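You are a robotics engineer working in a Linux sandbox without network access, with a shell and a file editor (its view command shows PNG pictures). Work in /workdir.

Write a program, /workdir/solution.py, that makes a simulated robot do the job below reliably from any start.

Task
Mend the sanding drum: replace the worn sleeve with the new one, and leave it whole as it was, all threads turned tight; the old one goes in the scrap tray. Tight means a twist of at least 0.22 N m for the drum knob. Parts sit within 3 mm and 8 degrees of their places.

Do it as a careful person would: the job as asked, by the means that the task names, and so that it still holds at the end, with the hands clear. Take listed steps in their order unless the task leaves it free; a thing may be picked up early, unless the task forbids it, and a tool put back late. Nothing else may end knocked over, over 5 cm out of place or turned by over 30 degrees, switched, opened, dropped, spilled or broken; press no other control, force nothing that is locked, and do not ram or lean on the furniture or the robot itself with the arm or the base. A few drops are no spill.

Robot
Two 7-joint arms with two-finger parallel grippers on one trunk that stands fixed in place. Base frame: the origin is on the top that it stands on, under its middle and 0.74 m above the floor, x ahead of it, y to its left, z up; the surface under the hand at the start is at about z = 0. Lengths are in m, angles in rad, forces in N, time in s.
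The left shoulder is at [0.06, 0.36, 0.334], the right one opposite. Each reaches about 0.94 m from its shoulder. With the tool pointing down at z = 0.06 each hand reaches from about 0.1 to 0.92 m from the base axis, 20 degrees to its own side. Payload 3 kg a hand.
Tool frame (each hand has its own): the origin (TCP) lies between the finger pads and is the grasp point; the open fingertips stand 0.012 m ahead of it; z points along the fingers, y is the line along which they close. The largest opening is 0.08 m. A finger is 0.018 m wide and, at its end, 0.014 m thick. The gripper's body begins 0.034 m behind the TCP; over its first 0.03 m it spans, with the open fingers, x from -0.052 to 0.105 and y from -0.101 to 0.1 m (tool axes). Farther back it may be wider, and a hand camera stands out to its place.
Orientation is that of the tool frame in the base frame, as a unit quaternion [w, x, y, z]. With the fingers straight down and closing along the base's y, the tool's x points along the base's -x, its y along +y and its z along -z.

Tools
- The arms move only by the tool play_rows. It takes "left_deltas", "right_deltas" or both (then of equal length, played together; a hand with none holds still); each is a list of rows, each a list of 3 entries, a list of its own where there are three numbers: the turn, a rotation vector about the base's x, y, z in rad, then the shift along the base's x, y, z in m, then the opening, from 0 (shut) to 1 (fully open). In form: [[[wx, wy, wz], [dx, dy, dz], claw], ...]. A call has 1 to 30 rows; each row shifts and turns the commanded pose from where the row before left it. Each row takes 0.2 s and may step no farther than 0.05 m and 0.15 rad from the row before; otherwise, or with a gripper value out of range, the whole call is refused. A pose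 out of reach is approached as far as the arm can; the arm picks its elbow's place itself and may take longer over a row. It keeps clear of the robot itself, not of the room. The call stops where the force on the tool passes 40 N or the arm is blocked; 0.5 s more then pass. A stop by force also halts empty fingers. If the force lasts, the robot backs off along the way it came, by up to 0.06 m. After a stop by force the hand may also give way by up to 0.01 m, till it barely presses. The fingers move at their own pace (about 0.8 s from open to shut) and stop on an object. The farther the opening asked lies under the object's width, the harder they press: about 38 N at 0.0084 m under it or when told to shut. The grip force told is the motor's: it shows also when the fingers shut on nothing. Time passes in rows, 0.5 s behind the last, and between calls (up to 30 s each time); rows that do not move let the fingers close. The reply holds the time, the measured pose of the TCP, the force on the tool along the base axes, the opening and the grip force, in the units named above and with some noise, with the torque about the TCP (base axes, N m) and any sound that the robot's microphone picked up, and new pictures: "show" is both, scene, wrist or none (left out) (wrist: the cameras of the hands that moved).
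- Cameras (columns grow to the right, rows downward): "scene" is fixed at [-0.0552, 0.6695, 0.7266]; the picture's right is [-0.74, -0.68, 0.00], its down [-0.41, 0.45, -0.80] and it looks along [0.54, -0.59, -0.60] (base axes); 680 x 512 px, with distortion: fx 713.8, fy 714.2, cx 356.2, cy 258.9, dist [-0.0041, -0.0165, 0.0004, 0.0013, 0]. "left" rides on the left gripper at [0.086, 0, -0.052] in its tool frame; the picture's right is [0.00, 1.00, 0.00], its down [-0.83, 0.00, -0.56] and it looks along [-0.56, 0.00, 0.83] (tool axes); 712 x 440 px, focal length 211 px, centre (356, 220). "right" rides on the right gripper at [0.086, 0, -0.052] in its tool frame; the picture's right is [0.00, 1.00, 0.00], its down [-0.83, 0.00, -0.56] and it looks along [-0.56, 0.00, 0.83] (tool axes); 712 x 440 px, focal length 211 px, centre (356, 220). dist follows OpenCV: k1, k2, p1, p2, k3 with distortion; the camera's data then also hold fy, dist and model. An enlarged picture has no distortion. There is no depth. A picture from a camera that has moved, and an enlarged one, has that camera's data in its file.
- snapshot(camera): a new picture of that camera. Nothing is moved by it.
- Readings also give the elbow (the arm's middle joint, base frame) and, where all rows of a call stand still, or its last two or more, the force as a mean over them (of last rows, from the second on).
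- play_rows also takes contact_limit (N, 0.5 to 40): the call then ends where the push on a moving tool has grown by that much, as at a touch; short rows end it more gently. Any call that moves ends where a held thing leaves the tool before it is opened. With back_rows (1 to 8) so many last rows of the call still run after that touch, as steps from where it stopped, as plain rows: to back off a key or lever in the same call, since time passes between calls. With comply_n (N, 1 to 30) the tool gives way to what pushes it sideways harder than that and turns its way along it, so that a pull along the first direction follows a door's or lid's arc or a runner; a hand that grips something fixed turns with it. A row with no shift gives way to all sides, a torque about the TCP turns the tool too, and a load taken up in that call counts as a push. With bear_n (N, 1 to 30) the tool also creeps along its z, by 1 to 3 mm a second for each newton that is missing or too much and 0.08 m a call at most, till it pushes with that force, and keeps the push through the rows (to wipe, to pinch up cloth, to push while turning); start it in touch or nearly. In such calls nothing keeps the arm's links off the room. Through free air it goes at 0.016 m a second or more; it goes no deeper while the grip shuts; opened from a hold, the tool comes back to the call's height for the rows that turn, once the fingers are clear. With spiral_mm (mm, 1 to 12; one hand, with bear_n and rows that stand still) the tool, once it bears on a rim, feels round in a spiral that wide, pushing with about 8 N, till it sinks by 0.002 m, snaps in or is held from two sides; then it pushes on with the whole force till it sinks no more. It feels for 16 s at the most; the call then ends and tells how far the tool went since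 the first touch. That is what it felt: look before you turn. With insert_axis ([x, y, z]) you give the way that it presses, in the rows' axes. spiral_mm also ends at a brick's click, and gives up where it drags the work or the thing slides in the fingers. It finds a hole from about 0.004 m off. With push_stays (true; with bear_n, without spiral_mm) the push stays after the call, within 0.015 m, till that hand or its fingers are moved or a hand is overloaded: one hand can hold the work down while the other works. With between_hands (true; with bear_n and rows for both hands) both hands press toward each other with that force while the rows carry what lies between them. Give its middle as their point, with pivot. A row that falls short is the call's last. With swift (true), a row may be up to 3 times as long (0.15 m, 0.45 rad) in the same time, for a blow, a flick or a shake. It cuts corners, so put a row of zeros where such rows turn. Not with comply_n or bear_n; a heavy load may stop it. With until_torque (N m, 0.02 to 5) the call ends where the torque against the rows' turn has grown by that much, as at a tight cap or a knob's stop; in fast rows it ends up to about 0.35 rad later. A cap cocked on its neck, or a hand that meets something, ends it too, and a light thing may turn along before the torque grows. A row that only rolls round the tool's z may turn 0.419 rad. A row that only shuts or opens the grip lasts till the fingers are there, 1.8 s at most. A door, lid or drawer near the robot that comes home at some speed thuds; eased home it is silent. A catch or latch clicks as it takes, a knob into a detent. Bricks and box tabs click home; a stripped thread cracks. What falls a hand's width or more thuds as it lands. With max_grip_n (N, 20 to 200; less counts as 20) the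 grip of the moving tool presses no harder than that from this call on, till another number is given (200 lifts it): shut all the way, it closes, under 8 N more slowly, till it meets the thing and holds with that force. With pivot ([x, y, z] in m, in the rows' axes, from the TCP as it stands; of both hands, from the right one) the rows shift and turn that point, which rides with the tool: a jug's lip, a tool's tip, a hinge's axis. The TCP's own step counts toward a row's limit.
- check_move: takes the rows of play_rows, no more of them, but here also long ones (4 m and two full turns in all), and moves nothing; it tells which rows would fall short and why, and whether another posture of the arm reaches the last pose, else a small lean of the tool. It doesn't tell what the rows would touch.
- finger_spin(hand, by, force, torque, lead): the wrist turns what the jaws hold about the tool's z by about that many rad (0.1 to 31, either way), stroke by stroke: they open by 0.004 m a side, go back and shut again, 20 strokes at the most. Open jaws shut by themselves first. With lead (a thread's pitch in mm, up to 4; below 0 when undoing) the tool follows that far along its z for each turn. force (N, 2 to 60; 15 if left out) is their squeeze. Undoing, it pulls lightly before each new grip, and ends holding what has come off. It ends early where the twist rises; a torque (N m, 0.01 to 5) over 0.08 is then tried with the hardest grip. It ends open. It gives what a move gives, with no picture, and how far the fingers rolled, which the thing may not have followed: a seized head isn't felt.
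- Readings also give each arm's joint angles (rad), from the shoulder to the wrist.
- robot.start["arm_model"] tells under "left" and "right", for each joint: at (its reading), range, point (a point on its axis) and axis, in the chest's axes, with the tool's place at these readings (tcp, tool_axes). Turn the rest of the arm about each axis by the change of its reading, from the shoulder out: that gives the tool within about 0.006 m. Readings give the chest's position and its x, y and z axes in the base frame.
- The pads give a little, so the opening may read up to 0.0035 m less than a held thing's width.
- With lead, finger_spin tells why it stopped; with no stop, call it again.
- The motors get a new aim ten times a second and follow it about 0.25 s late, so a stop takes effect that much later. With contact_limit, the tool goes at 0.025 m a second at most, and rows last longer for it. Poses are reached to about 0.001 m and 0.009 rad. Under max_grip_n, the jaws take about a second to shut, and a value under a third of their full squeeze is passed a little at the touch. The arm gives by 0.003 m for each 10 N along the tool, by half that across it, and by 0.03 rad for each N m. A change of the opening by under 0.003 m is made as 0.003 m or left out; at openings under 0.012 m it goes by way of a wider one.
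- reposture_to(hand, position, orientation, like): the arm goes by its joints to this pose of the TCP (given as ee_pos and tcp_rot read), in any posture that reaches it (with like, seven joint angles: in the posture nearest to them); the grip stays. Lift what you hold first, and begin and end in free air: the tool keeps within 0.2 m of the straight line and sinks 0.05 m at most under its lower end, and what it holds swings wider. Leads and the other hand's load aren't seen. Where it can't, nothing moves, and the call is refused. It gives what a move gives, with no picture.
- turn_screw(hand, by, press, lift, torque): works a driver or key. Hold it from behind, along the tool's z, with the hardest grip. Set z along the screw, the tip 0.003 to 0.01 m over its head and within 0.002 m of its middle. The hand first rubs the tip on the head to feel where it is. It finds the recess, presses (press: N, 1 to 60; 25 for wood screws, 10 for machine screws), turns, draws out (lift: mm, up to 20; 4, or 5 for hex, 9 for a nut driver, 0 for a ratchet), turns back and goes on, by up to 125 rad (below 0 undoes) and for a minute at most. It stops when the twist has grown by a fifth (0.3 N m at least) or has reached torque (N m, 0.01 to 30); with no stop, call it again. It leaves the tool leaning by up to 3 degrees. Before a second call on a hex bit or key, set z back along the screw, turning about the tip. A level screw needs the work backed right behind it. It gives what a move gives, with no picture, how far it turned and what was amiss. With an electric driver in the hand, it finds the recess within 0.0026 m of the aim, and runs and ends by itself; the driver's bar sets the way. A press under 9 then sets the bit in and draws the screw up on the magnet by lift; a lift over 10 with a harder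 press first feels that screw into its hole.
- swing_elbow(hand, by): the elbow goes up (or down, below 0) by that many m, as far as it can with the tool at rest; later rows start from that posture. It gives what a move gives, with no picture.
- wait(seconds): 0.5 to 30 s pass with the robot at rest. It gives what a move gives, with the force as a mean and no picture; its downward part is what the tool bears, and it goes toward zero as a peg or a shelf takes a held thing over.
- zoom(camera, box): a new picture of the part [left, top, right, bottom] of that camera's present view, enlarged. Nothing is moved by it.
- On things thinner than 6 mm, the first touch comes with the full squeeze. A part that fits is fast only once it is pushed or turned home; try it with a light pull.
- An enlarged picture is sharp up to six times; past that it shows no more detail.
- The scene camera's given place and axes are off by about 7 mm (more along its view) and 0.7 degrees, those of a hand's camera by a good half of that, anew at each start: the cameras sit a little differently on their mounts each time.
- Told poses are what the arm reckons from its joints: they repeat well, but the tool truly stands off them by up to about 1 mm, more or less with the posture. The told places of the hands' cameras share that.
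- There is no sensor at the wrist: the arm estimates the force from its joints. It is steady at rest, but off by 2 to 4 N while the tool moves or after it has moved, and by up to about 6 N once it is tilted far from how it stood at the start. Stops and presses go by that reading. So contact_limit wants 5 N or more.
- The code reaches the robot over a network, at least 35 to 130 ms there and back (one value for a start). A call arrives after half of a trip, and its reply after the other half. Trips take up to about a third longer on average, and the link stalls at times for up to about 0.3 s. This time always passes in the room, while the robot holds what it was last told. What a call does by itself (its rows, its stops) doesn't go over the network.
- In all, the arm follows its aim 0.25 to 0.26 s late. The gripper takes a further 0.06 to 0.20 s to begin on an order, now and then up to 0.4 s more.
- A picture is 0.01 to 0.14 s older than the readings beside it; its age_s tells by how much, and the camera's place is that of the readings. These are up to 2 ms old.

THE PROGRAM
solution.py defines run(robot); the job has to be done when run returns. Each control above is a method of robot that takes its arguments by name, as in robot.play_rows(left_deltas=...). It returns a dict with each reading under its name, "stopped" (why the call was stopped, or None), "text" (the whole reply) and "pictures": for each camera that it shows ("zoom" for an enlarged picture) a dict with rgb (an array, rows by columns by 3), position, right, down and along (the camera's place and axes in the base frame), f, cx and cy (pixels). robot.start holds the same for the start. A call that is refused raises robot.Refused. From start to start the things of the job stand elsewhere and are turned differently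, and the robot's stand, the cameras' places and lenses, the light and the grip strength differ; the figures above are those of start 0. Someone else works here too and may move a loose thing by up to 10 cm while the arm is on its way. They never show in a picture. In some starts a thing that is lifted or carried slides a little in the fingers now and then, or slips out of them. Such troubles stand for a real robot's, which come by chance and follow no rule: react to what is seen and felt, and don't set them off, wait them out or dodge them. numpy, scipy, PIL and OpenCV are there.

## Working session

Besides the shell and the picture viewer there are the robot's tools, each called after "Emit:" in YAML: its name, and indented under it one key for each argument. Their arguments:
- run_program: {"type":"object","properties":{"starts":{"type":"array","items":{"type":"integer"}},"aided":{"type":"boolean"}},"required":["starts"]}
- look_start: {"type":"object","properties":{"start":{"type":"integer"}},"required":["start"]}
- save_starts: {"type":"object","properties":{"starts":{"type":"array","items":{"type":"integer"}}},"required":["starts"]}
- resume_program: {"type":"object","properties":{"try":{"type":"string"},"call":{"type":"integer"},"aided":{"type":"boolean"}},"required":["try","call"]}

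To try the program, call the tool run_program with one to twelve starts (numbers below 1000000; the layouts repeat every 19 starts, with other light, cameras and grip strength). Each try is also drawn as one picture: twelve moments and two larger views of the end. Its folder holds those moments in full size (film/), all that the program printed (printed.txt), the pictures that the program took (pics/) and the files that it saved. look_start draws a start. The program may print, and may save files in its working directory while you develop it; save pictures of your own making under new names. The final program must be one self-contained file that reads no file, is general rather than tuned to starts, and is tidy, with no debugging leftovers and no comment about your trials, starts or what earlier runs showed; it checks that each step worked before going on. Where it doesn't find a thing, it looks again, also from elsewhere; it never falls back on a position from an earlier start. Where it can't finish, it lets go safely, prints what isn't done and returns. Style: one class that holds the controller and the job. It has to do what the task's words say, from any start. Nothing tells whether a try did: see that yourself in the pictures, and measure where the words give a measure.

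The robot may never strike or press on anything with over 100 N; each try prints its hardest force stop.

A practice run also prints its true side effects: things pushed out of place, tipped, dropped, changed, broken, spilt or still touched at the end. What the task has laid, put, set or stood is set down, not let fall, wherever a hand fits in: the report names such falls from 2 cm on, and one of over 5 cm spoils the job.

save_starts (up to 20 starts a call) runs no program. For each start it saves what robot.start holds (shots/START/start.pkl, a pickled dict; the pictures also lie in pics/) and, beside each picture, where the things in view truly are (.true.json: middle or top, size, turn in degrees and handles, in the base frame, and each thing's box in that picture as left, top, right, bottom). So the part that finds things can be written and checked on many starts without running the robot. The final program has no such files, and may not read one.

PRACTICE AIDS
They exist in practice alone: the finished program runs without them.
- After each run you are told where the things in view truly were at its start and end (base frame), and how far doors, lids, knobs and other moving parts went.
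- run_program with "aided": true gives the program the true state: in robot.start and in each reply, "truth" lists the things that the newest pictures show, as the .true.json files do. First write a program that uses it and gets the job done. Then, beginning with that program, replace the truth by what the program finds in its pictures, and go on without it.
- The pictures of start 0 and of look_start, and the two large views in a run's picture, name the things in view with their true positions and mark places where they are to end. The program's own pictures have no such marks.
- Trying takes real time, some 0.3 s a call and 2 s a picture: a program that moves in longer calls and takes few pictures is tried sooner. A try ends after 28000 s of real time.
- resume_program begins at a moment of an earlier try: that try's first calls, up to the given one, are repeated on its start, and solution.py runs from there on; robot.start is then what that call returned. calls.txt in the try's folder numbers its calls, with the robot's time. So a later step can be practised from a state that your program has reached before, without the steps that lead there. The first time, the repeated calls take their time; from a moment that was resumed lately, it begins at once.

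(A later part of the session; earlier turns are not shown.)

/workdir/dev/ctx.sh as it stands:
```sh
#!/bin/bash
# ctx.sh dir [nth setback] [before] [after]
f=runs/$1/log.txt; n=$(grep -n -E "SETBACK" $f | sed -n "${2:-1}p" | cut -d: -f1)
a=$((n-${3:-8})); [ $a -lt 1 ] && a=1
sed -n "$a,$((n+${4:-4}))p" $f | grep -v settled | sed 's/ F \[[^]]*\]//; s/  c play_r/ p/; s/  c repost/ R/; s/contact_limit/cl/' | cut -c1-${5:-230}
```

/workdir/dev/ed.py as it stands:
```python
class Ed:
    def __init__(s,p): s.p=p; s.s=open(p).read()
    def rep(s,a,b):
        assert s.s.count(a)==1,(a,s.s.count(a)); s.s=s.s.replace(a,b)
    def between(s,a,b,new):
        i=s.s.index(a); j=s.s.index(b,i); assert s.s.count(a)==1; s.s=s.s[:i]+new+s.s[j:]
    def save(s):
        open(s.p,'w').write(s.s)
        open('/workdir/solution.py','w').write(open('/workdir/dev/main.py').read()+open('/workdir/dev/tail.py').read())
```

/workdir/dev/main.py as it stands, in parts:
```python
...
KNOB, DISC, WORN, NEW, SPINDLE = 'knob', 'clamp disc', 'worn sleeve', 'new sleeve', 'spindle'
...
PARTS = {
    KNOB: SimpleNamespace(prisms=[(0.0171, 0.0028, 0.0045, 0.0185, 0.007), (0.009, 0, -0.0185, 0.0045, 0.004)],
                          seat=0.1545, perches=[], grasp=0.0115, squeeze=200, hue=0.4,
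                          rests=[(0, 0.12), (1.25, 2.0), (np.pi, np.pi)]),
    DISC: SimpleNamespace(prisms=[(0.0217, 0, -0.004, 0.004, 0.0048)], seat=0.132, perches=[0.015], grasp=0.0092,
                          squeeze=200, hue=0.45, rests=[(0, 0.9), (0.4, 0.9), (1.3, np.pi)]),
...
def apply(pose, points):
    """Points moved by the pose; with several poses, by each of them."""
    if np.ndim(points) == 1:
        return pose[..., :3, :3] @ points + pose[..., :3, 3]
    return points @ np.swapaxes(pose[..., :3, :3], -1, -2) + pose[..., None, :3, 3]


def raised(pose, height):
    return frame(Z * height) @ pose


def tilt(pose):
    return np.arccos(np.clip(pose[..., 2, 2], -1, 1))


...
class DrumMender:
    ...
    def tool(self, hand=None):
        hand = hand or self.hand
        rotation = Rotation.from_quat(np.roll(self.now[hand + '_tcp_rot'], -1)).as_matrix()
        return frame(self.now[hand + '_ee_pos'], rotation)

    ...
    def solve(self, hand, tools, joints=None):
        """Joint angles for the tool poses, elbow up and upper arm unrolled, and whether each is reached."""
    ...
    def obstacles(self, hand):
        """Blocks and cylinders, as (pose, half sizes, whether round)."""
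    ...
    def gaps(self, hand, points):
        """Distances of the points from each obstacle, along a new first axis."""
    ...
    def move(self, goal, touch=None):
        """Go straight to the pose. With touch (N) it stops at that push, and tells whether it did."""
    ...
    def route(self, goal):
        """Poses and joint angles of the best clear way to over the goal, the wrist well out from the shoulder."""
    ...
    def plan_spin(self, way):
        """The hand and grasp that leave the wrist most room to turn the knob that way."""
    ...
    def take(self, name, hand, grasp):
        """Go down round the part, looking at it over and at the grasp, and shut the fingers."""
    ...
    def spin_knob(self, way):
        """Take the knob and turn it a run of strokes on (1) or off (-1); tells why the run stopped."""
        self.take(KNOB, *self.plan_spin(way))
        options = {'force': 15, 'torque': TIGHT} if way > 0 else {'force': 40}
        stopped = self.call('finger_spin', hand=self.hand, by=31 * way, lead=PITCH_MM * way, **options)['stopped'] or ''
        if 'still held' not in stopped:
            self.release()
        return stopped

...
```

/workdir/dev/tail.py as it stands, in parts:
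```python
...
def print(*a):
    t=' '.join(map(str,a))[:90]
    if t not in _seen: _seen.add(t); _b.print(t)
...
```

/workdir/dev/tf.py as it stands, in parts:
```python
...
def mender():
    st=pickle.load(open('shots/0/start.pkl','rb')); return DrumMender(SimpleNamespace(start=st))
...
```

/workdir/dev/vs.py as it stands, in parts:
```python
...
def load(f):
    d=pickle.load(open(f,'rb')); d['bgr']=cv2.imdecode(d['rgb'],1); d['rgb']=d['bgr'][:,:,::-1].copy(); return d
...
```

Emit:
resume_program:
  try: "022_start7"
  call: 143
  aided: true

```text
start 7: the program crashed; ended at 350 s after 1 calls; force stops 0; side effects: drum knob is still touched; picture: runs/023_start7/film.png
truly, at the start (base frame, m): sanding drum middle [0.274, 0.002, 0.075], turned -114.0 degrees; new sleeve middle [0.314, 0.285, 0.047], turned -149.0 degrees; clamp disc middle [0.274, 0.002, 0.132], turned -114.0 degrees; drum knob middle [0.274, 0.002, 0.154], turned -114.0 degrees; worn sleeve middle [0.274, 0.002, 0.09], turned -114.0 degrees; scrap tray top [0.266, -0.315, 0.004], turned 85.0 degrees; leaflet middle [0.535, -0.031, 0.133], turned -90.0 degrees; spares board middle [0.253, 0.264, 0.012], turned -92.0 degrees; scrap tray middle [0.266, -0.315, 0.018], turned -95.0 degrees
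truly, at the end (base frame, m): sanding drum middle [0.274, 0.002, 0.075], turned -114.0 degrees; new sleeve middle [0.314, 0.285, 0.047], turned -149.0 degrees; clamp disc middle [0.274, 0.002, 0.132], turned -114.0 degrees; drum knob middle [0.274, 0.002, 0.162], turned 69.0 degrees; worn sleeve middle [0.274, 0.002, 0.09], turned -114.0 degrees; scrap tray top [0.266, -0.315, 0.004], turned 85.0 degrees; leaflet middle [0.535, -0.031, 0.133], turned -90.0 degrees; spares board middle [0.253, 0.264, 0.012], turned -92.0 degrees; scrap tray middle [0.266, -0.315, 0.018], turned -95.0 degrees
start 349.7 [0.2747, 0.0023, 0.1732] 0.0364 [-0.2, 1.2, 0.6] [-0.04, -0.14, 0.02] None [('sanding drum', [0.274, 0.002, 0.075], None, 0), ('drum knob', [0.274, 0.002, 0.162], None, 0), ('clamp disc', [0.274, 0.002, 0.132], None, 0)]
Traceback (most recent call last):
  File "solution.py", line 8, in run
    r=robot.snapshot(camera='scene'); show('snap', r)
                                      ~~~~^^^^^^^^^^^
  File "solution.py", line 4, in show
    print(tag, r['t'], r.get('right_ee_pos'), r.get('right_grip_width'), r.get('right_force'), r.get('right_wrist_torque'), r.get('stopped'),
               ~^^^^^
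KeyError: 't'
```

```bash
cd /workdir; cat > solution.py <<'EOF'
import numpy as np
def show(tag, r):
    ts={t['name']:t for t in r.get('truth',[]) or []}
    print(tag, r.get('t'), r.get('right_ee_pos'), r.get('right_grip_width'), r.get('right_force'), r.get('right_wrist_torque'), r.get('stopped'),
          [(n[-4:],ts[n].get('centre'),ts[n].get('turned',ts[n].get('yaw')),ts[n].get('tilt')) for n in ('sanding drum','drum knob') if n in ts])
def run(robot):
    print([t for t in robot.start['truth'] if t['name']=='sanding drum'])
    for k in range(7):
        r=robot.play_rows(right_deltas=[[[0,0,0.25],[0,0,0.0],0.0]]*2, show='both'); show('roll', r)
    r=robot.play_rows(right_deltas=[[[0,0,0],[0,0,0.003],0.0]]*5, contact_limit=6, show='both'); show('pull', r)
EOF
```

```text
(no output)
```

Emit:
resume_program:
  try: "022_start7"
  call: 143
  aided: true

```text
start 7: the program ran to its end; ended at 360 s after 8 calls; force stops 0; side effects: drum knob is still touched; picture: runs/024_start7/film.png
truly, at the start (base frame, m): sanding drum middle [0.274, 0.002, 0.075], turned -114.0 degrees; new sleeve middle [0.314, 0.285, 0.047], turned -149.0 degrees; clamp disc middle [0.274, 0.002, 0.132], turned -114.0 degrees; drum knob middle [0.274, 0.002, 0.154], turned -114.0 degrees; worn sleeve middle [0.274, 0.002, 0.09], turned -114.0 degrees; scrap tray top [0.266, -0.315, 0.004], turned 85.0 degrees; leaflet middle [0.535, -0.031, 0.133], turned -90.0 degrees; spares board middle [0.253, 0.264, 0.012], turned -92.0 degrees; scrap tray middle [0.266, -0.315, 0.018], turned -95.0 degrees
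truly, at the end (base frame, m): sanding drum middle [0.273, 0.002, 0.075], turned -91.0 degrees; new sleeve middle [0.314, 0.285, 0.047], turned -149.0 degrees; clamp disc middle [0.273, 0.002, 0.132], turned -92.0 degrees; drum knob middle [0.275, 0.003, 0.177], turned -93.0 degrees; worn sleeve middle [0.273, 0.002, 0.09], turned -92.0 degrees; scrap tray top [0.266, -0.315, 0.004], turned 85.0 degrees; leaflet middle [0.535, -0.031, 0.133], turned -90.0 degrees; spares board middle [0.253, 0.264, 0.012], turned -92.0 degrees; scrap tray middle [0.266, -0.315, 0.018], turned -95.0 degrees
[{'name': 'sanding drum', 'centre': [0.274, 0.002, 0.075], 'size': [0.17, 0.11, 0.15], 'yaw': -114.0, 'tilt': 0, 'foot_top_z': [0.0, 0.15]}]
roll 351.4 [0.2738, 0.0026, 0.1732] 0.0367 [0.1, 0.9, 0.4] [-0.11, 0.01, 0.02] None [('drum', [0.273, 0.002, 0.075], -91.0, 0), ('knob', [0.274, 0.002, 0.162], 94.0, 0)]
roll 352.6 [0.2741, 0.0027, 0.1743] 0.0367 [-0.6, 2.1, -0.1] [-0.2, -0.15, -0.11] None [('drum', [0.273, 0.002, 0.075], -91.0, 0), ('knob', [0.274, 0.002, 0.164], 123.0, 0)]
roll 353.6 [0.2736, 0.0028, 0.1739] 0.0367 [-1.6, -1.1, -2.0] [0.18, 0.16, -0.09] None [('drum', [0.273, 0.002, 0.075], -91.0, 0), ('knob', [0.274, 0.002, 0.163], 152.0, 0)]
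roll 354.7 [0.2734, 0.0026, 0.174] 0.0367 [-6.1, 1.4, -0.4] [-0.14, -0.11, -0.18] None [('drum', [0.273, 0.002, 0.075], -91.0, 0), ('knob', [0.274, 0.002, 0.163], -179.0, 0)]
roll 355.7 [0.273, 0.0025, 0.1736] 0.0367 [-2.8, -2.7, 1.3] [0.24, 0.26, 0.13] None [('drum', [0.273, 0.002, 0.075], -91.0, 0), ('knob', [0.274, 0.002, 0.163], -151.0, 0)]
roll 356.7 [0.273, 0.0023, 0.1737] 0.0367 [-2.4, -1.5, -0.4] [-0.1, 0.25, 0.01] None [('drum', [0.273, 0.002, 0.075], -91.0, 0), ('knob', [0.274, 0.002, 0.163], -122.0, 1)]
roll 357.7 [0.2731, 0.0019, 0.1735] 0.0367 [-3.2, -1.5, -1.1] [-0.06, 0.11, -0.08] None [('drum', [0.273, 0.002, 0.075], -91.0, 0), ('knob', [0.274, 0.002, 0.163], -93.0, 1)]
pull 360.1 [0.2745, 0.0025, 0.1884] 0.0367 [1.4, -0.5, -0.9] [0.07, 0.32, 0.03] None [('drum', [0.273, 0.002, 0.075], -91.0, 0), ('knob', [0.275, 0.003, 0.177], -93.0, 0)]
```

```bash
cd /workdir; cat > solution.py <<'EOF'
import numpy as np
def show(tag, r):
    ts={t['name']:t for t in r.get('truth',[]) or []}
    print(tag, r.get('t'), r.get('right_ee_pos'), r.get('right_grip_width'), r.get('right_force'), r.get('right_wrist_torque'), (r.get('stopped') or '')[:60],
          [(n[-4:],ts[n].get('centre'),ts[n].get('turned',ts[n].get('yaw')),ts[n].get('tilt')) for n in ('sanding drum','drum knob') if n in ts])
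def run(robot):
    r=robot.play_rows(right_deltas=[[[0,0,0],[0,0,0.003],0.0]]*5, contact_limit=6, show='wrist'); show('pull', r)
    for k in range(6):
        r=robot.play_rows(right_deltas=[[[0,0,0.05],[0,0,0.0],0.0]]*2, show='wrist'); show('roll', r)
    r=robot.play_rows(right_deltas=[[[0,0,0],[0,0,0.003],0.0]]*5, contact_limit=6, show='wrist'); show('pull', r)
EOF
```

```text
(no output)
```

Emit:
resume_program:
  try: "022_start7"
  call: 143
  aided: true

```text
start 7: the program ran to its end; ended at 358 s after 8 calls; force stops 0; side effects: drum knob is still touched; picture: runs/025_start7/film.png
truly, at the start (base frame, m): sanding drum middle [0.274, 0.002, 0.075], turned -114.0 degrees; new sleeve middle [0.314, 0.285, 0.047], turned -149.0 degrees; clamp disc middle [0.274, 0.002, 0.132], turned -114.0 degrees; drum knob middle [0.274, 0.002, 0.154], turned -114.0 degrees; worn sleeve middle [0.274, 0.002, 0.09], turned -114.0 degrees; scrap tray top [0.266, -0.315, 0.004], turned 85.0 degrees; leaflet middle [0.535, -0.031, 0.133], turned -90.0 degrees; spares board middle [0.253, 0.264, 0.012], turned -92.0 degrees; scrap tray middle [0.266, -0.315, 0.018], turned -95.0 degrees
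truly, at the end (base frame, m): sanding drum middle [0.274, 0.002, 0.075], turned -114.0 degrees; new sleeve middle [0.314, 0.285, 0.047], turned -149.0 degrees; clamp disc middle [0.274, 0.002, 0.132], turned -114.0 degrees; drum knob middle [0.274, 0.002, 0.177], turned 103.0 degrees; worn sleeve middle [0.274, 0.002, 0.09], turned -114.0 degrees; scrap tray top [0.266, -0.315, 0.004], turned 85.0 degrees; leaflet middle [0.535, -0.031, 0.133], turned -90.0 degrees; spares board middle [0.253, 0.264, 0.012], turned -92.0 degrees; scrap tray middle [0.266, -0.315, 0.018], turned -95.0 degrees
pull 350.7 [0.2747, 0.0023, 0.1733] 0.0364 [0.7, 2.0, 1.0] [-0.1, 0.03, -0.07] stopped in row 2 (right hand): the force on the tool changed [('drum', [0.274, 0.002, 0.075], -114.0, 0), ('knob', [0.274, 0.002, 0.162], 69.0, 0)]
roll 351.8 [0.2748, 0.0022, 0.1732] 0.0364 [-0.9, 1.5, -0.4] [-0.2, 0.02, 0.11]  [('drum', [0.274, 0.002, 0.075], -114.0, 0), ('knob', [0.274, 0.002, 0.162], 75.0, 0)]
roll 352.8 [0.2739, 0.0022, 0.1733] 0.0364 [-0.1, 1.1, -0.1] [-0.07, -0.1, -0.09]  [('drum', [0.274, 0.002, 0.075], -114.0, 0), ('knob', [0.273, 0.002, 0.162], 81.0, 0)]
roll 353.8 [0.2745, 0.0021, 0.1731] 0.0364 [2.3, -0.5, -1.7] [0.05, 0.22, -0.05]  [('drum', [0.274, 0.002, 0.075], -114.0, 0), ('knob', [0.274, 0.002, 0.162], 86.0, 0)]
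roll 354.8 [0.2745, 0.0021, 0.1731] 0.0364 [-1.4, 0.6, -0.2] [-0.02, -0.19, -0.12]  [('drum', [0.274, 0.002, 0.075], -114.0, 0), ('knob', [0.274, 0.001, 0.162], 92.0, 0)]
roll 355.8 [0.2744, 0.0022, 0.1731] 0.0364 [0.6, -0.9, 1.4] [0.22, 0.18, 0.09]  [('drum', [0.274, 0.002, 0.075], -114.0, 0), ('knob', [0.274, 0.001, 0.162], 98.0, 0)]
roll 356.8 [0.2743, 0.0022, 0.1731] 0.0364 [1.2, 0.6, -0.4] [0.1, 0.1, 0.04]  [('drum', [0.274, 0.002, 0.075], -114.0, 0), ('knob', [0.274, 0.001, 0.162], 104.0, 0)]
pull 358.4 [0.2742, 0.0025, 0.188] 0.0364 [-0.5, -0.1, -2.4] [-0.01, 0.04, -0.18]  [('drum', [0.274, 0.002, 0.075], -114.0, 0), ('knob', [0.274, 0.002, 0.177], 103.0, 0)]
```

```bash
cd /workdir; cat > /tmp/head.py <<'EOF'
import numpy as np
def show(tag, r):
    ts={t['name']:t for t in r.get('truth',[]) or []}
    print(tag, r.get('t'), r.get('right_ee_pos')[2], r.get('right_force'), r.get('right_wrist_torque')[2], (r.get('stopped') or '')[:40],
          [(n[-4:],ts[n].get('centre')[2],ts[n].get('turned',ts[n].get('yaw'))) for n in ('sanding drum','drum knob') if n in ts])
EOF
cat /tmp/head.py > solution.py; cat >> solution.py <<'EOF'
def run(robot):
    for k in range(5):
        r=robot.play_rows(right_deltas=[[[0,0,0.05],[0,0,0.0],0.0]]*2, show='wrist'); show('roll', r)
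    r=robot.play_rows(right_deltas=[[[0,0,0],[0,0,0.003],0.0]]*5, contact_limit=6, show='wrist'); show('pull', r)
EOF
```

```text
(no output)
```

Emit:
resume_program:
  try: "022_start7"
  call: 143
  aided: true

```text
start 7: the program ran to its end; ended at 356 s after 6 calls; force stops 0; side effects: drum knob is still touched; picture: runs/026_start7/film.png
truly, at the start (base frame, m): sanding drum middle [0.274, 0.002, 0.075], turned -114.0 degrees; new sleeve middle [0.314, 0.285, 0.047], turned -149.0 degrees; clamp disc middle [0.274, 0.002, 0.132], turned -114.0 degrees; drum knob middle [0.274, 0.002, 0.154], turned -114.0 degrees; worn sleeve middle [0.274, 0.002, 0.09], turned -114.0 degrees; scrap tray top [0.266, -0.315, 0.004], turned 85.0 degrees; leaflet middle [0.535, -0.031, 0.133], turned -90.0 degrees; spares board middle [0.253, 0.264, 0.012], turned -92.0 degrees; scrap tray middle [0.266, -0.315, 0.018], turned -95.0 degrees
truly, at the end (base frame, m): sanding drum middle [0.273, 0.002, 0.075], turned -90.0 degrees; new sleeve middle [0.314, 0.285, 0.047], turned -149.0 degrees; clamp disc middle [0.273, 0.002, 0.132], turned -90.0 degrees; drum knob middle [0.273, 0.002, 0.162], turned 95.0 degrees; worn sleeve middle [0.273, 0.002, 0.09], turned -90.0 degrees; scrap tray top [0.266, -0.315, 0.004], turned 85.0 degrees; leaflet middle [0.535, -0.031, 0.133], turned -90.0 degrees; spares board middle [0.253, 0.264, 0.012], turned -92.0 degrees; scrap tray middle [0.266, -0.315, 0.018], turned -95.0 degrees
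roll 350.7 0.1732 [0.9, 0.9, 1.2] -0.6  [('drum', 0.075, -112.0), ('knob', 0.162, 73.0)]
roll 351.7 0.1731 [-1.0, 1.6, -0.5] -0.41  [('drum', 0.075, -106.0), ('knob', 0.162, 79.0)]
roll 352.8 0.1731 [-0.4, 3.0, -0.6] -0.62  [('drum', 0.075, -101.0), ('knob', 0.162, 84.0)]
roll 353.8 0.1731 [2.8, 1.1, -1.5] -0.58  [('drum', 0.075, -96.0), ('knob', 0.162, 89.0)]
roll 354.8 0.173 [0.4, -0.1, -0.4] -0.56  [('drum', 0.075, -90.0), ('knob', 0.162, 95.0)]
pull 355.8 0.173 [0.3, -0.6, 1.3] 0.06 stopped in row 2 (right hand): the force [('drum', 0.075, -90.0), ('knob', 0.162, 95.0)]
```

```bash
cd /workdir; cat /tmp/head.py > solution.py; cat >> solution.py <<'EOF'
def run(robot):
    r=robot.play_rows(right_deltas=[[[0,0,0],[0,0,0.003],0.0]]*5, contact_limit=6, show='wrist'); show('pull', r)
    for k in range(2):
        r=robot.play_rows(right_deltas=[[[0,0,0.25],[0,0,0.0],0.0]]*2, show='wrist'); show('roll', r)
    r=robot.play_rows(right_deltas=[[[0,0,0],[0,0,0.003],0.0]]*5, contact_limit=6, show='wrist'); show('pull', r)
EOF
```

```text
(no output)
```

Emit:
resume_program:
  try: "022_start7"
  call: 143
  aided: true

```text
start 7: the program ran to its end; ended at 354 s after 4 calls; force stops 0; side effects: drum knob is still touched; picture: runs/027_start7/film.png
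truly, at the start (base frame, m): sanding drum middle [0.274, 0.002, 0.075], turned -114.0 degrees; new sleeve middle [0.314, 0.285, 0.047], turned -149.0 degrees; clamp disc middle [0.274, 0.002, 0.132], turned -114.0 degrees; drum knob middle [0.274, 0.002, 0.154], turned -114.0 degrees; worn sleeve middle [0.274, 0.002, 0.09], turned -114.0 degrees; scrap tray top [0.266, -0.315, 0.004], turned 85.0 degrees; leaflet middle [0.535, -0.031, 0.133], turned -90.0 degrees; spares board middle [0.253, 0.264, 0.012], turned -92.0 degrees; scrap tray middle [0.266, -0.315, 0.018], turned -95.0 degrees
truly, at the end (base frame, m): sanding drum middle [0.274, 0.002, 0.075], turned -114.0 degrees; new sleeve middle [0.314, 0.285, 0.047], turned -149.0 degrees; clamp disc middle [0.274, 0.002, 0.132], turned -114.0 degrees; drum knob middle [0.274, 0.001, 0.177], turned 127.0 degrees; worn sleeve middle [0.274, 0.002, 0.09], turned -114.0 degrees; scrap tray top [0.266, -0.315, 0.004], turned 85.0 degrees; leaflet middle [0.535, -0.031, 0.133], turned -90.0 degrees; spares board middle [0.253, 0.264, 0.012], turned -92.0 degrees; scrap tray middle [0.266, -0.315, 0.018], turned -95.0 degrees
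pull 350.7 0.1733 [0.7, 2.0, 1.0] -0.07 stopped in row 2 (right hand): the force [('drum', 0.075, -114.0), ('knob', 0.162, 69.0)]
roll 351.7 0.1732 [0.5, 0.5, 0.1] -0.1  [('drum', 0.075, -114.0), ('knob', 0.162, 98.0)]
roll 352.7 0.1732 [-0.1, 0.7, -0.1] -0.09  [('drum', 0.075, -114.0), ('knob', 0.162, 127.0)]
pull 354.3 0.1881 [0.3, -0.7, -0.5] -0.1  [('drum', 0.075, -114.0), ('knob', 0.177, 127.0)]
```

```bash
cd /workdir; cat > /tmp/e.py <<'EOF'
import sys; sys.path.insert(0,'dev')
from ed import Ed
e=Ed('dev/main.py')
e.rep("""        self.take(KNOB, *self.plan_spin(way))
        options =""","""        self.take(KNOB, *self.plan_spin(way))
        if way < 0 and (self.tool() @ self.hold)[2, 3] > PARTS[KNOB].seat + 0.005:
            # At the thread's mouth the knob lets go to a light pull; turned back there, it drags the drum round.
            if not self.move(raised(self.tool(), 0.012), touch=6):
                return ''
        options =""")
e.save()
EOF
python3 /tmp/e.py; dev/ctx.sh runs/022_start4 1 8 6 230; echo; dev/ctx.sh runs/022_start6 1 10 8 230; cat dev/tp.py | head -50
```

```text
import sys; sys.path.insert(0,'dev'); from tf import *; from lay import layout
def setup(s):
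    m=mender(); T=layout(s); T2=layout(s+1007 if s<13 else s+988)
    for k in T2: T.setdefault(k,T2[k])
    for n,tn in {BASE:'sanding drum',TRAY:'scrap tray',BOARD:'spares board',LEAFLET:'leaflet'}.items():
        if tn not in T: continue
        t=T[tn]; y=np.radians(t['yaw']); c=np.array(t['centre'])*[1,1,0]
        if n==LEAFLET: c=c+turn(Z*y)@[0,-0.077,0]; y+=np.pi
        m.fixtures[n]=frame(c,turn(Z*y))
    for n in (KNOB,DISC,WORN,SPINDLE): m.parts[n]=raised(m.fixtures[BASE],PARTS[n].seat)
    m.now['left_ee_pos']=[0.25,0.64,0.26]; m.now['right_ee_pos']=[0.25,-0.64,0.26]
    t=T['new sleeve']; m.parts[NEW]=frame(t['centre'],turn(Z*np.radians(t['yaw']))@turn(X*np.radians(t['tilt'])))
    return m
def desc(m,name,goal):
    t0=time.time()
    try: h,g=m.plan_carry(name,goal)
    except RuntimeError as e: return 'NONE'
    P=m.parts[name]; hold=np.linalg.inv(g)@P
    if name!=KNOB and hold[2,3]<0: hold=hold@frame(0*Z,DOWN)
    del m.parts[name]; w=m.placement(h,name,hold,goal); m.parts[name]=P; T=w.pose@np.linalg.inv(hold)
    return f"{h[0]} {np.pi-tilt(g):.1f}>{np.pi-tilt(T):.1f} {w.place[:5]} lie{tilt(w.pose):.1f} c{w.cost:.0f} {time.time()-t0:.0f}s"+(f" {w.pose[:2,3].round(2)}" if w.place==TABLE else '')
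if __name__=='__main__':
  for s in range(19):
    m=setup(s); o=f'{s:2d} '+''.join(m.plan_spin(w)[0][0] for w in (-1,1))
    del m.parts[KNOB]; o+=' | '+desc(m,DISC,TABLE); del m.parts[DISC]
    o+=' | '+(desc(m,WORN,TRAY) if TRAY in m.fixtures else ''); del m.parts[WORN]; o+=' | '+desc(m,NEW,DRUM); print(o,flush=True)grep: runs/runs/022_start4/log.txt: No such file or directory
sed: can't read runs/runs/022_start4/log.txt: No such file or directory
grep: runs/runs/022_start6/log.txt: No such file or directory
sed: can't read runs/runs/022_start6/log.txt: No such file or directory
```

```bash
cd /workdir; dev/ctx.sh 022_start4 1 8 6 230; echo; dev/ctx.sh 022_start6 1 10 8 230; cat dev/tf.py | head -30
```

```text
85  p r  [0.2714, 0.1463, 0.2179] w 0.0799 q [1.09, 0.15, 0.09, 2.2, -0.02, 0.79, 1.05] 
85 sight 11 knob  1 0.82  ([0.2718, 0.1457, 0.1567], 0.7) d [-0.1 -0.6 -0.1] err [ 1.8  3.  -2.7] truetilt 0
88  R r  [0.3563, 0.1657, 0.253] w 0.0799 q [1.0, 0.25, 0.07, 1.95, -0.02, 0.94, -0.11] 
89  p r  [0.3549, 0.1653, 0.2529] w 0.0799 q [1.0, 0.24, 0.07, 1.96, -0.02, 0.93, -0.1] 
89 sight 12 knob  1 0.85  ([0.2706, 0.1423, 0.1578], 1.0) d [-1.3 -4.   0.9] err [ 2.   2.9 -3.8] truetilt 0
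91  R r  [0.3354, 0.195, 0.2235] w 0.0799 q [1.08, 0.33, 0.03, 1.92, -0.02, 0.9, 0.47] 
92  p r  [0.335, 0.1949, 0.223] w 0.0799 q [1.08, 0.33, 0.04, 1.92, -0.01, 0.89, 0.47] 
92 sight 13 knob  1 0.93  ([0.271, 0.144, 0.1577], 0.3) d [-0.9 -2.3  0.8] err [ 1.8  2.6 -3.7] truetilt 0
92 SETBACK RuntimeError('there is no clear way') 0
94  R r  [0.3141, 0.0666, 0.2471] w 0.0799 q [1.03, -0.04, 0.0, 2.35, -0.0, 0.83, 0.71] 
96  R r  [0.2905, -0.0593, 0.2698] w 0.0799 q [0.89, -0.44, 0.03, 2.7, 0.01, 0.88, 0.91] 
96  p r  [0.2911, -0.058, 0.2698] w 0.0799 q [0.89, -0.43, 0.03, 2.69, 0.02, 0.89, 0.9] 
98  p r  [0.2829, 0.0522, 0.2703] w 0.0799 q [0.93, -0.16, 0.15, 2.42, 0.02, 0.88, 1.06] 
101  p r  [0.297, 0.1602, 0.27] w 0.0799 q [0.95, 0.14, 0.2, 2.06, -0.03, 0.95, 1.16] 
101 map [('drum base', [0.268, 0.148], 45), ('scrap tray', [0.352, -0.136], 70), ('spares board', [0.328, 0.372], 100)] missed ['leaflet']

761 sight 62 knob  1 0.79  ([0.2739, -0.045, 0.1582], 0.7) d [0.1 0.2 0.4] err [ 0.1  0.  -0.2] truetilt 0
762  p l {'cl': 7} [0.2741, -0.0451, 0.1697] w 0.0585 q [0.96, 0.01, 0.13, 2.53, -0.0, 0.59, 0.92] 
764  p l {'max_grip_n': 200} [0.2742, -0.0452, 0.1697] w 0.0363 q [0.96, 0.01, 0.13, 2.53, -0.01, 0.59, 0.92] 
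847   c finger l {'by': 31} [0.2741, -0.0453, 0.1649] w 0.0562 q [0.61, 0.03, 0.47, 2.54, -0.03, 0.58, -0.49] ['fingers rolled: 18.623', 'strokes: 8', 'stopped: the twist at the wrist rose to the torque asked for']
848  p l  [0.274, -0.0453, 0.1648] w 0.0589 q [0.61, 0.03, 0.47, 2.54, -0.03, 0.58, -0.49] 
850  p l  [0.2738, -0.0448, 0.2249] w 0.0589 q [0.62, -0.12, 0.47, 2.5, 0.08, 0.75, -0.57] 
850 sight 63 knob  1 0.81  ([0.2738, -0.0452, 0.1538], 1.2) d [-0.5 -0.2  0.5] err [-0.2 -0.2  0.2] truetilt 0
850 STEP check_scrap  real 441
850 SETBACK RuntimeError('there is no clear way') 0
852  R l  [0.3051, -0.2073, 0.2379] w 0.0589 q [0.87, 0.3, 0.27, 1.96, 0.15, 0.85, -0.94] 
854  R l  [0.3669, -0.3465, 0.2507] w 0.0589 q [1.09, 0.78, 0.04, 1.14, 0.18, 1.17, -1.33] 
855  p l  [0.3664, -0.3451, 0.251] w 0.0589 q [1.09, 0.77, 0.04, 1.15, 0.18, 1.16, -1.33] 
855 map [('scrap tray', [0.352, -0.36], 85)] missed []
857  p l  [0.3527, -0.3604, 0.183] w 0.0589 q [1.18, 0.93, 0.01, 1.02, -0.01, 1.19, -1.46] 
857 sight 64 worn sleeve  1 0.92  ([0.353, -0.36, 0.042], 0.3) d [ 0.4 -0.  -0.1] err [ 0.  0. -0.] truetilt 0
857 STEP clear_hands  real 445
859  p l  [0.3526, -0.3606, 0.2795] w 0.0589 q [1.17, 0.9, 0.03, 0.84, -0.02, 1.41, -1.46] 
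import sys,glob,time,pickle,os,numpy as np,cv2
sys.path.insert(0,'dev'); from vs import load; from mont import mont; import dim; import main; from main import *
NAME={'knobd':(KNOB,'drum knob'),'discc':(DISC,'clamp disc'),'leevew':(WORN,'worn sleeve'),'leeven':(NEW,'new sleeve'),'n':(SPINDLE,'sanding drum'),'c':(NEW,'new sleeve'),'d':(DISC,'clamp disc')}
def mender():
    st=pickle.load(open('shots/0/start.pkl','rb')); return DrumMender(SimpleNamespace(start=st))
def wood(m,v):
    t=m.on_map(v,m.tint(v.rgb),0)[(MAP[...,0]>0.1)&(MAP[...,0]<0.5)&(np.abs(MAP[...,1])<0.5)]; return np.nanmedian(t,0)
def draw(m,v,name,T,txt=''):
    im=np.clip(v.rgb[...,::-1],0,255).astype(np.uint8).copy()
    e=v.edges.data[:-1,:2].astype(int); im[e[:,1],e[:,0]]=(255,200,100)
    if T is not None:
        P,_=m.outline(name,apply(np.linalg.inv(T),v.eye[None])[0])
        for u in m.project(v,apply(T,P)): cv2.circle(im,tuple(u.round().astype(int).tolist()),1,(0,255,0),-1)
    im=cv2.resize(im,(380,380),interpolation=cv2.INTER_AREA); cv2.putText(im,txt,(4,14),0,0.42,(0,255,255),1); return im
def cases(m,dirs,tags):
    for d in dirs:
        x,K=pickle.load(open(d+'/cal.pk','rb'))
        m.wood['right']=wood(m,m.as_view(load(sorted(glob.glob(d+'/v*survey.pkl'))[0]),np.eye(4)))
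        for f in sorted(glob.glob(d+'/v*.pkl')):
            tag=os.path.basename(f)[5:-4].split('_')
            if tag[0] not in tags or tag[-1] not in NAME: continue
            c=load(f); n,tn=NAME[tag[1]]; t=[t for t in c['truth'] if t['name']==tn]
            if c['hand']!='right' or not t or t[0]['tilt']>5: continue
            T=frame(t[0]['centre'],turn(Z*np.radians(t[0]['yaw']))); c=dim.fix(c,x)
            if n==SPINDLE: T[2,3]=0.1
            if np.linalg.norm(T[:3,3]-c['tcp'][0])>0.2: continue
            yield f,tag[0],n,c,T
if __name__=='__main__':
    exec(sys.argv[2] if len(sys.argv)>2 else '')
    m=mender(); rng=np.random.default_rng(1); ims=[]; St={}; t0=time.time(); k=0
```

```bash
cd /workdir; cat > dev/why.py <<'EOF'
import sys; sys.path.insert(0,'dev'); from tf import *
def state(path):
    m=mender(); m.__dict__.update(pickle.load(open(path,'rb'))); m.arms=m.now['arm_model']; return m
if __name__=='__main__':
    m=state(sys.argv[1]); h=m.hand; goal=m.failed[h][-1]; m.failed[h]=[]
    print(h,'start',m.tool()[:3,3].round(3),round(float(yaw(m.tool())),2),round(float(np.pi-tilt(m.tool())),2),'goal',goal[:3,3].round(3),round(float(yaw(goal)),2),round(float(np.pi-tilt(goal)),2),m.solve(h,goal[None])[0].round(2), m.now[h+'_joint angles'])
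    orig=m.rate
    def rate(hand,tools,seeds=None,laden=False,margin=0.1):
        c,j=orig(hand,tools,seeds,laden,margin); print(tools[[0,-1],2,3].round(2),c[::2].round(0).astype(int).tolist())
        m.last=tools,j,c; return c,j
    m.rate=rate
    try: m.route(goal)
    except RuntimeError as e: print(e)
    tools,j,c=m.last; i=c.argmax(); print(i,tools[i,:3,3].round(3),yaw(tools[i]).round(2),j[i].round(2))
    g=m.gaps(h,apply(tools[i],HAND[:,:3]))-HAND[:,3]; k=g.min(1).argmin(); print('gap',g.min().round(3),'obst',k,m.obstacles(h)[k][0][:3,3].round(2),m.obstacles(h)[k][1],'ball',HAND[g[k].argmin()])
EOF
python3 dev/why.py runs/022_start6/state0.pkl; python3 dev/why.py runs/022_start4/state0.pkl
```

```text
left start [ 0.274 -0.045  0.225] -1.6 0.0 goal [ 0.382 -0.361  0.25 ] -0.03 0.0 [[ 1.15  0.99  0.    0.75 -0.    1.4   1.12]] [0.621, -0.122, 0.466, 2.503, 0.077, 0.747, -0.571]
[0.22 0.25] [0, 0, 0, 0, 0, 0, 0, 0, 0, 1, 2, 102, 2, 1, 1, 1, 2, 1, 1, 0, 0]
[0.22 0.25] [0, 0, 0, 0, 0, 0, 0, 0, 0, 1, 2, 102, 2, 1, 1, 1, 2, 1, 1, 0, 0]
[0.22 0.25] [0, 0, 0, 0, 0, 0, 0, 0, 0, 1, 2, 102, 2, 1, 1, 1, 2, 1, 1, 0, 0]
[0.22 0.25] [0, 0, 0, 0, 0, 0, 0, 0, 0, 1, 2, 102, 2, 1, 1, 1, 2, 1, 1, 0, 0]
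[0.23 0.25] [0, 0, 0, 0, 0, 0, 0, 0, 0, 1, 2, 102, 2, 1, 1, 1, 2, 1, 1, 0, 0]
[0.25 0.25] [0, 0, 0, 0, 0, 0, 0, 0, 0, 1, 2, 102, 2, 1, 1, 1, 2, 1, 1, 0, 0]
[0.28 0.28] [0, 0, 0, 0, 0, 0, 0, 0, 0, 1, 2, 102, 2, 1, 1, 1, 2, 1, 1, 0, 1]
there is no clear way
22 [ 0.311 -0.233  0.28 ] -0.72 [0.95 0.33 0.21 1.78 0.07 1.02 0.39]
gap -0.001 obst 4 [ 0.06 -0.36  0.5 ] (0.18, 0.18, 0.24) ball [ 0.035 -0.1   -0.034  0.002]
right start [0.335 0.195 0.223] 0.65 0.0 goal [0.189 0.122 0.253] 2.47 0.0 [[ 1.31 -0.04  0.    2.34 -0.    0.85 -1.17]] [1.077, 0.328, 0.035, 1.922, -0.01, 0.89, 0.468]
[0.22 0.25] [0, 0, 0, 0, 0, 1, 1, 2, 102, 102, 102, 1, 1, 0, 0, 0, 0, 0, 0, 0, 1]
[0.22 0.25] [0, 0, 0, 0, 0, 1, 1, 2, 102, 102, 102, 1, 1, 0, 0, 0, 0, 0, 0, 0, 1]
[0.22 0.25] [0, 0, 0, 0, 0, 1, 1, 2, 102, 102, 102, 1, 1, 0, 0, 0, 0, 0, 0, 0, 1]
[0.22 0.25] [0, 0, 0, 0, 0, 1, 1, 2, 102, 102, 102, 1, 1, 0, 0, 0, 0, 0, 0, 0, 1]
[0.23 0.25] [0, 0, 0, 0, 0, 1, 1, 2, 102, 102, 102, 1, 1, 0, 0, 0, 0, 0, 0, 0, 1]
[0.25 0.25] [0, 0, 0, 0, 0, 1, 1, 2, 102, 102, 102, 1, 1, 0, 0, 0, 0, 0, 0, 0, 1]
[0.28 0.28] [0, 0, 0, 0, 0, 1, 1, 2, 102, 102, 102, 1, 1, 0, 0, 0, 0, 0, 0, 0, 1]
there is no clear way
18 [0.27  0.162 0.28 ] 1.47 [ 1.17  0.1   0.02  2.09 -0.    0.96 -0.28]
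gap -0.003 obst 4 [0.06 0.36 0.5 ] (0.18, 0.18, 0.24) ball [-0.052  0.1   -0.105  0.002]
```

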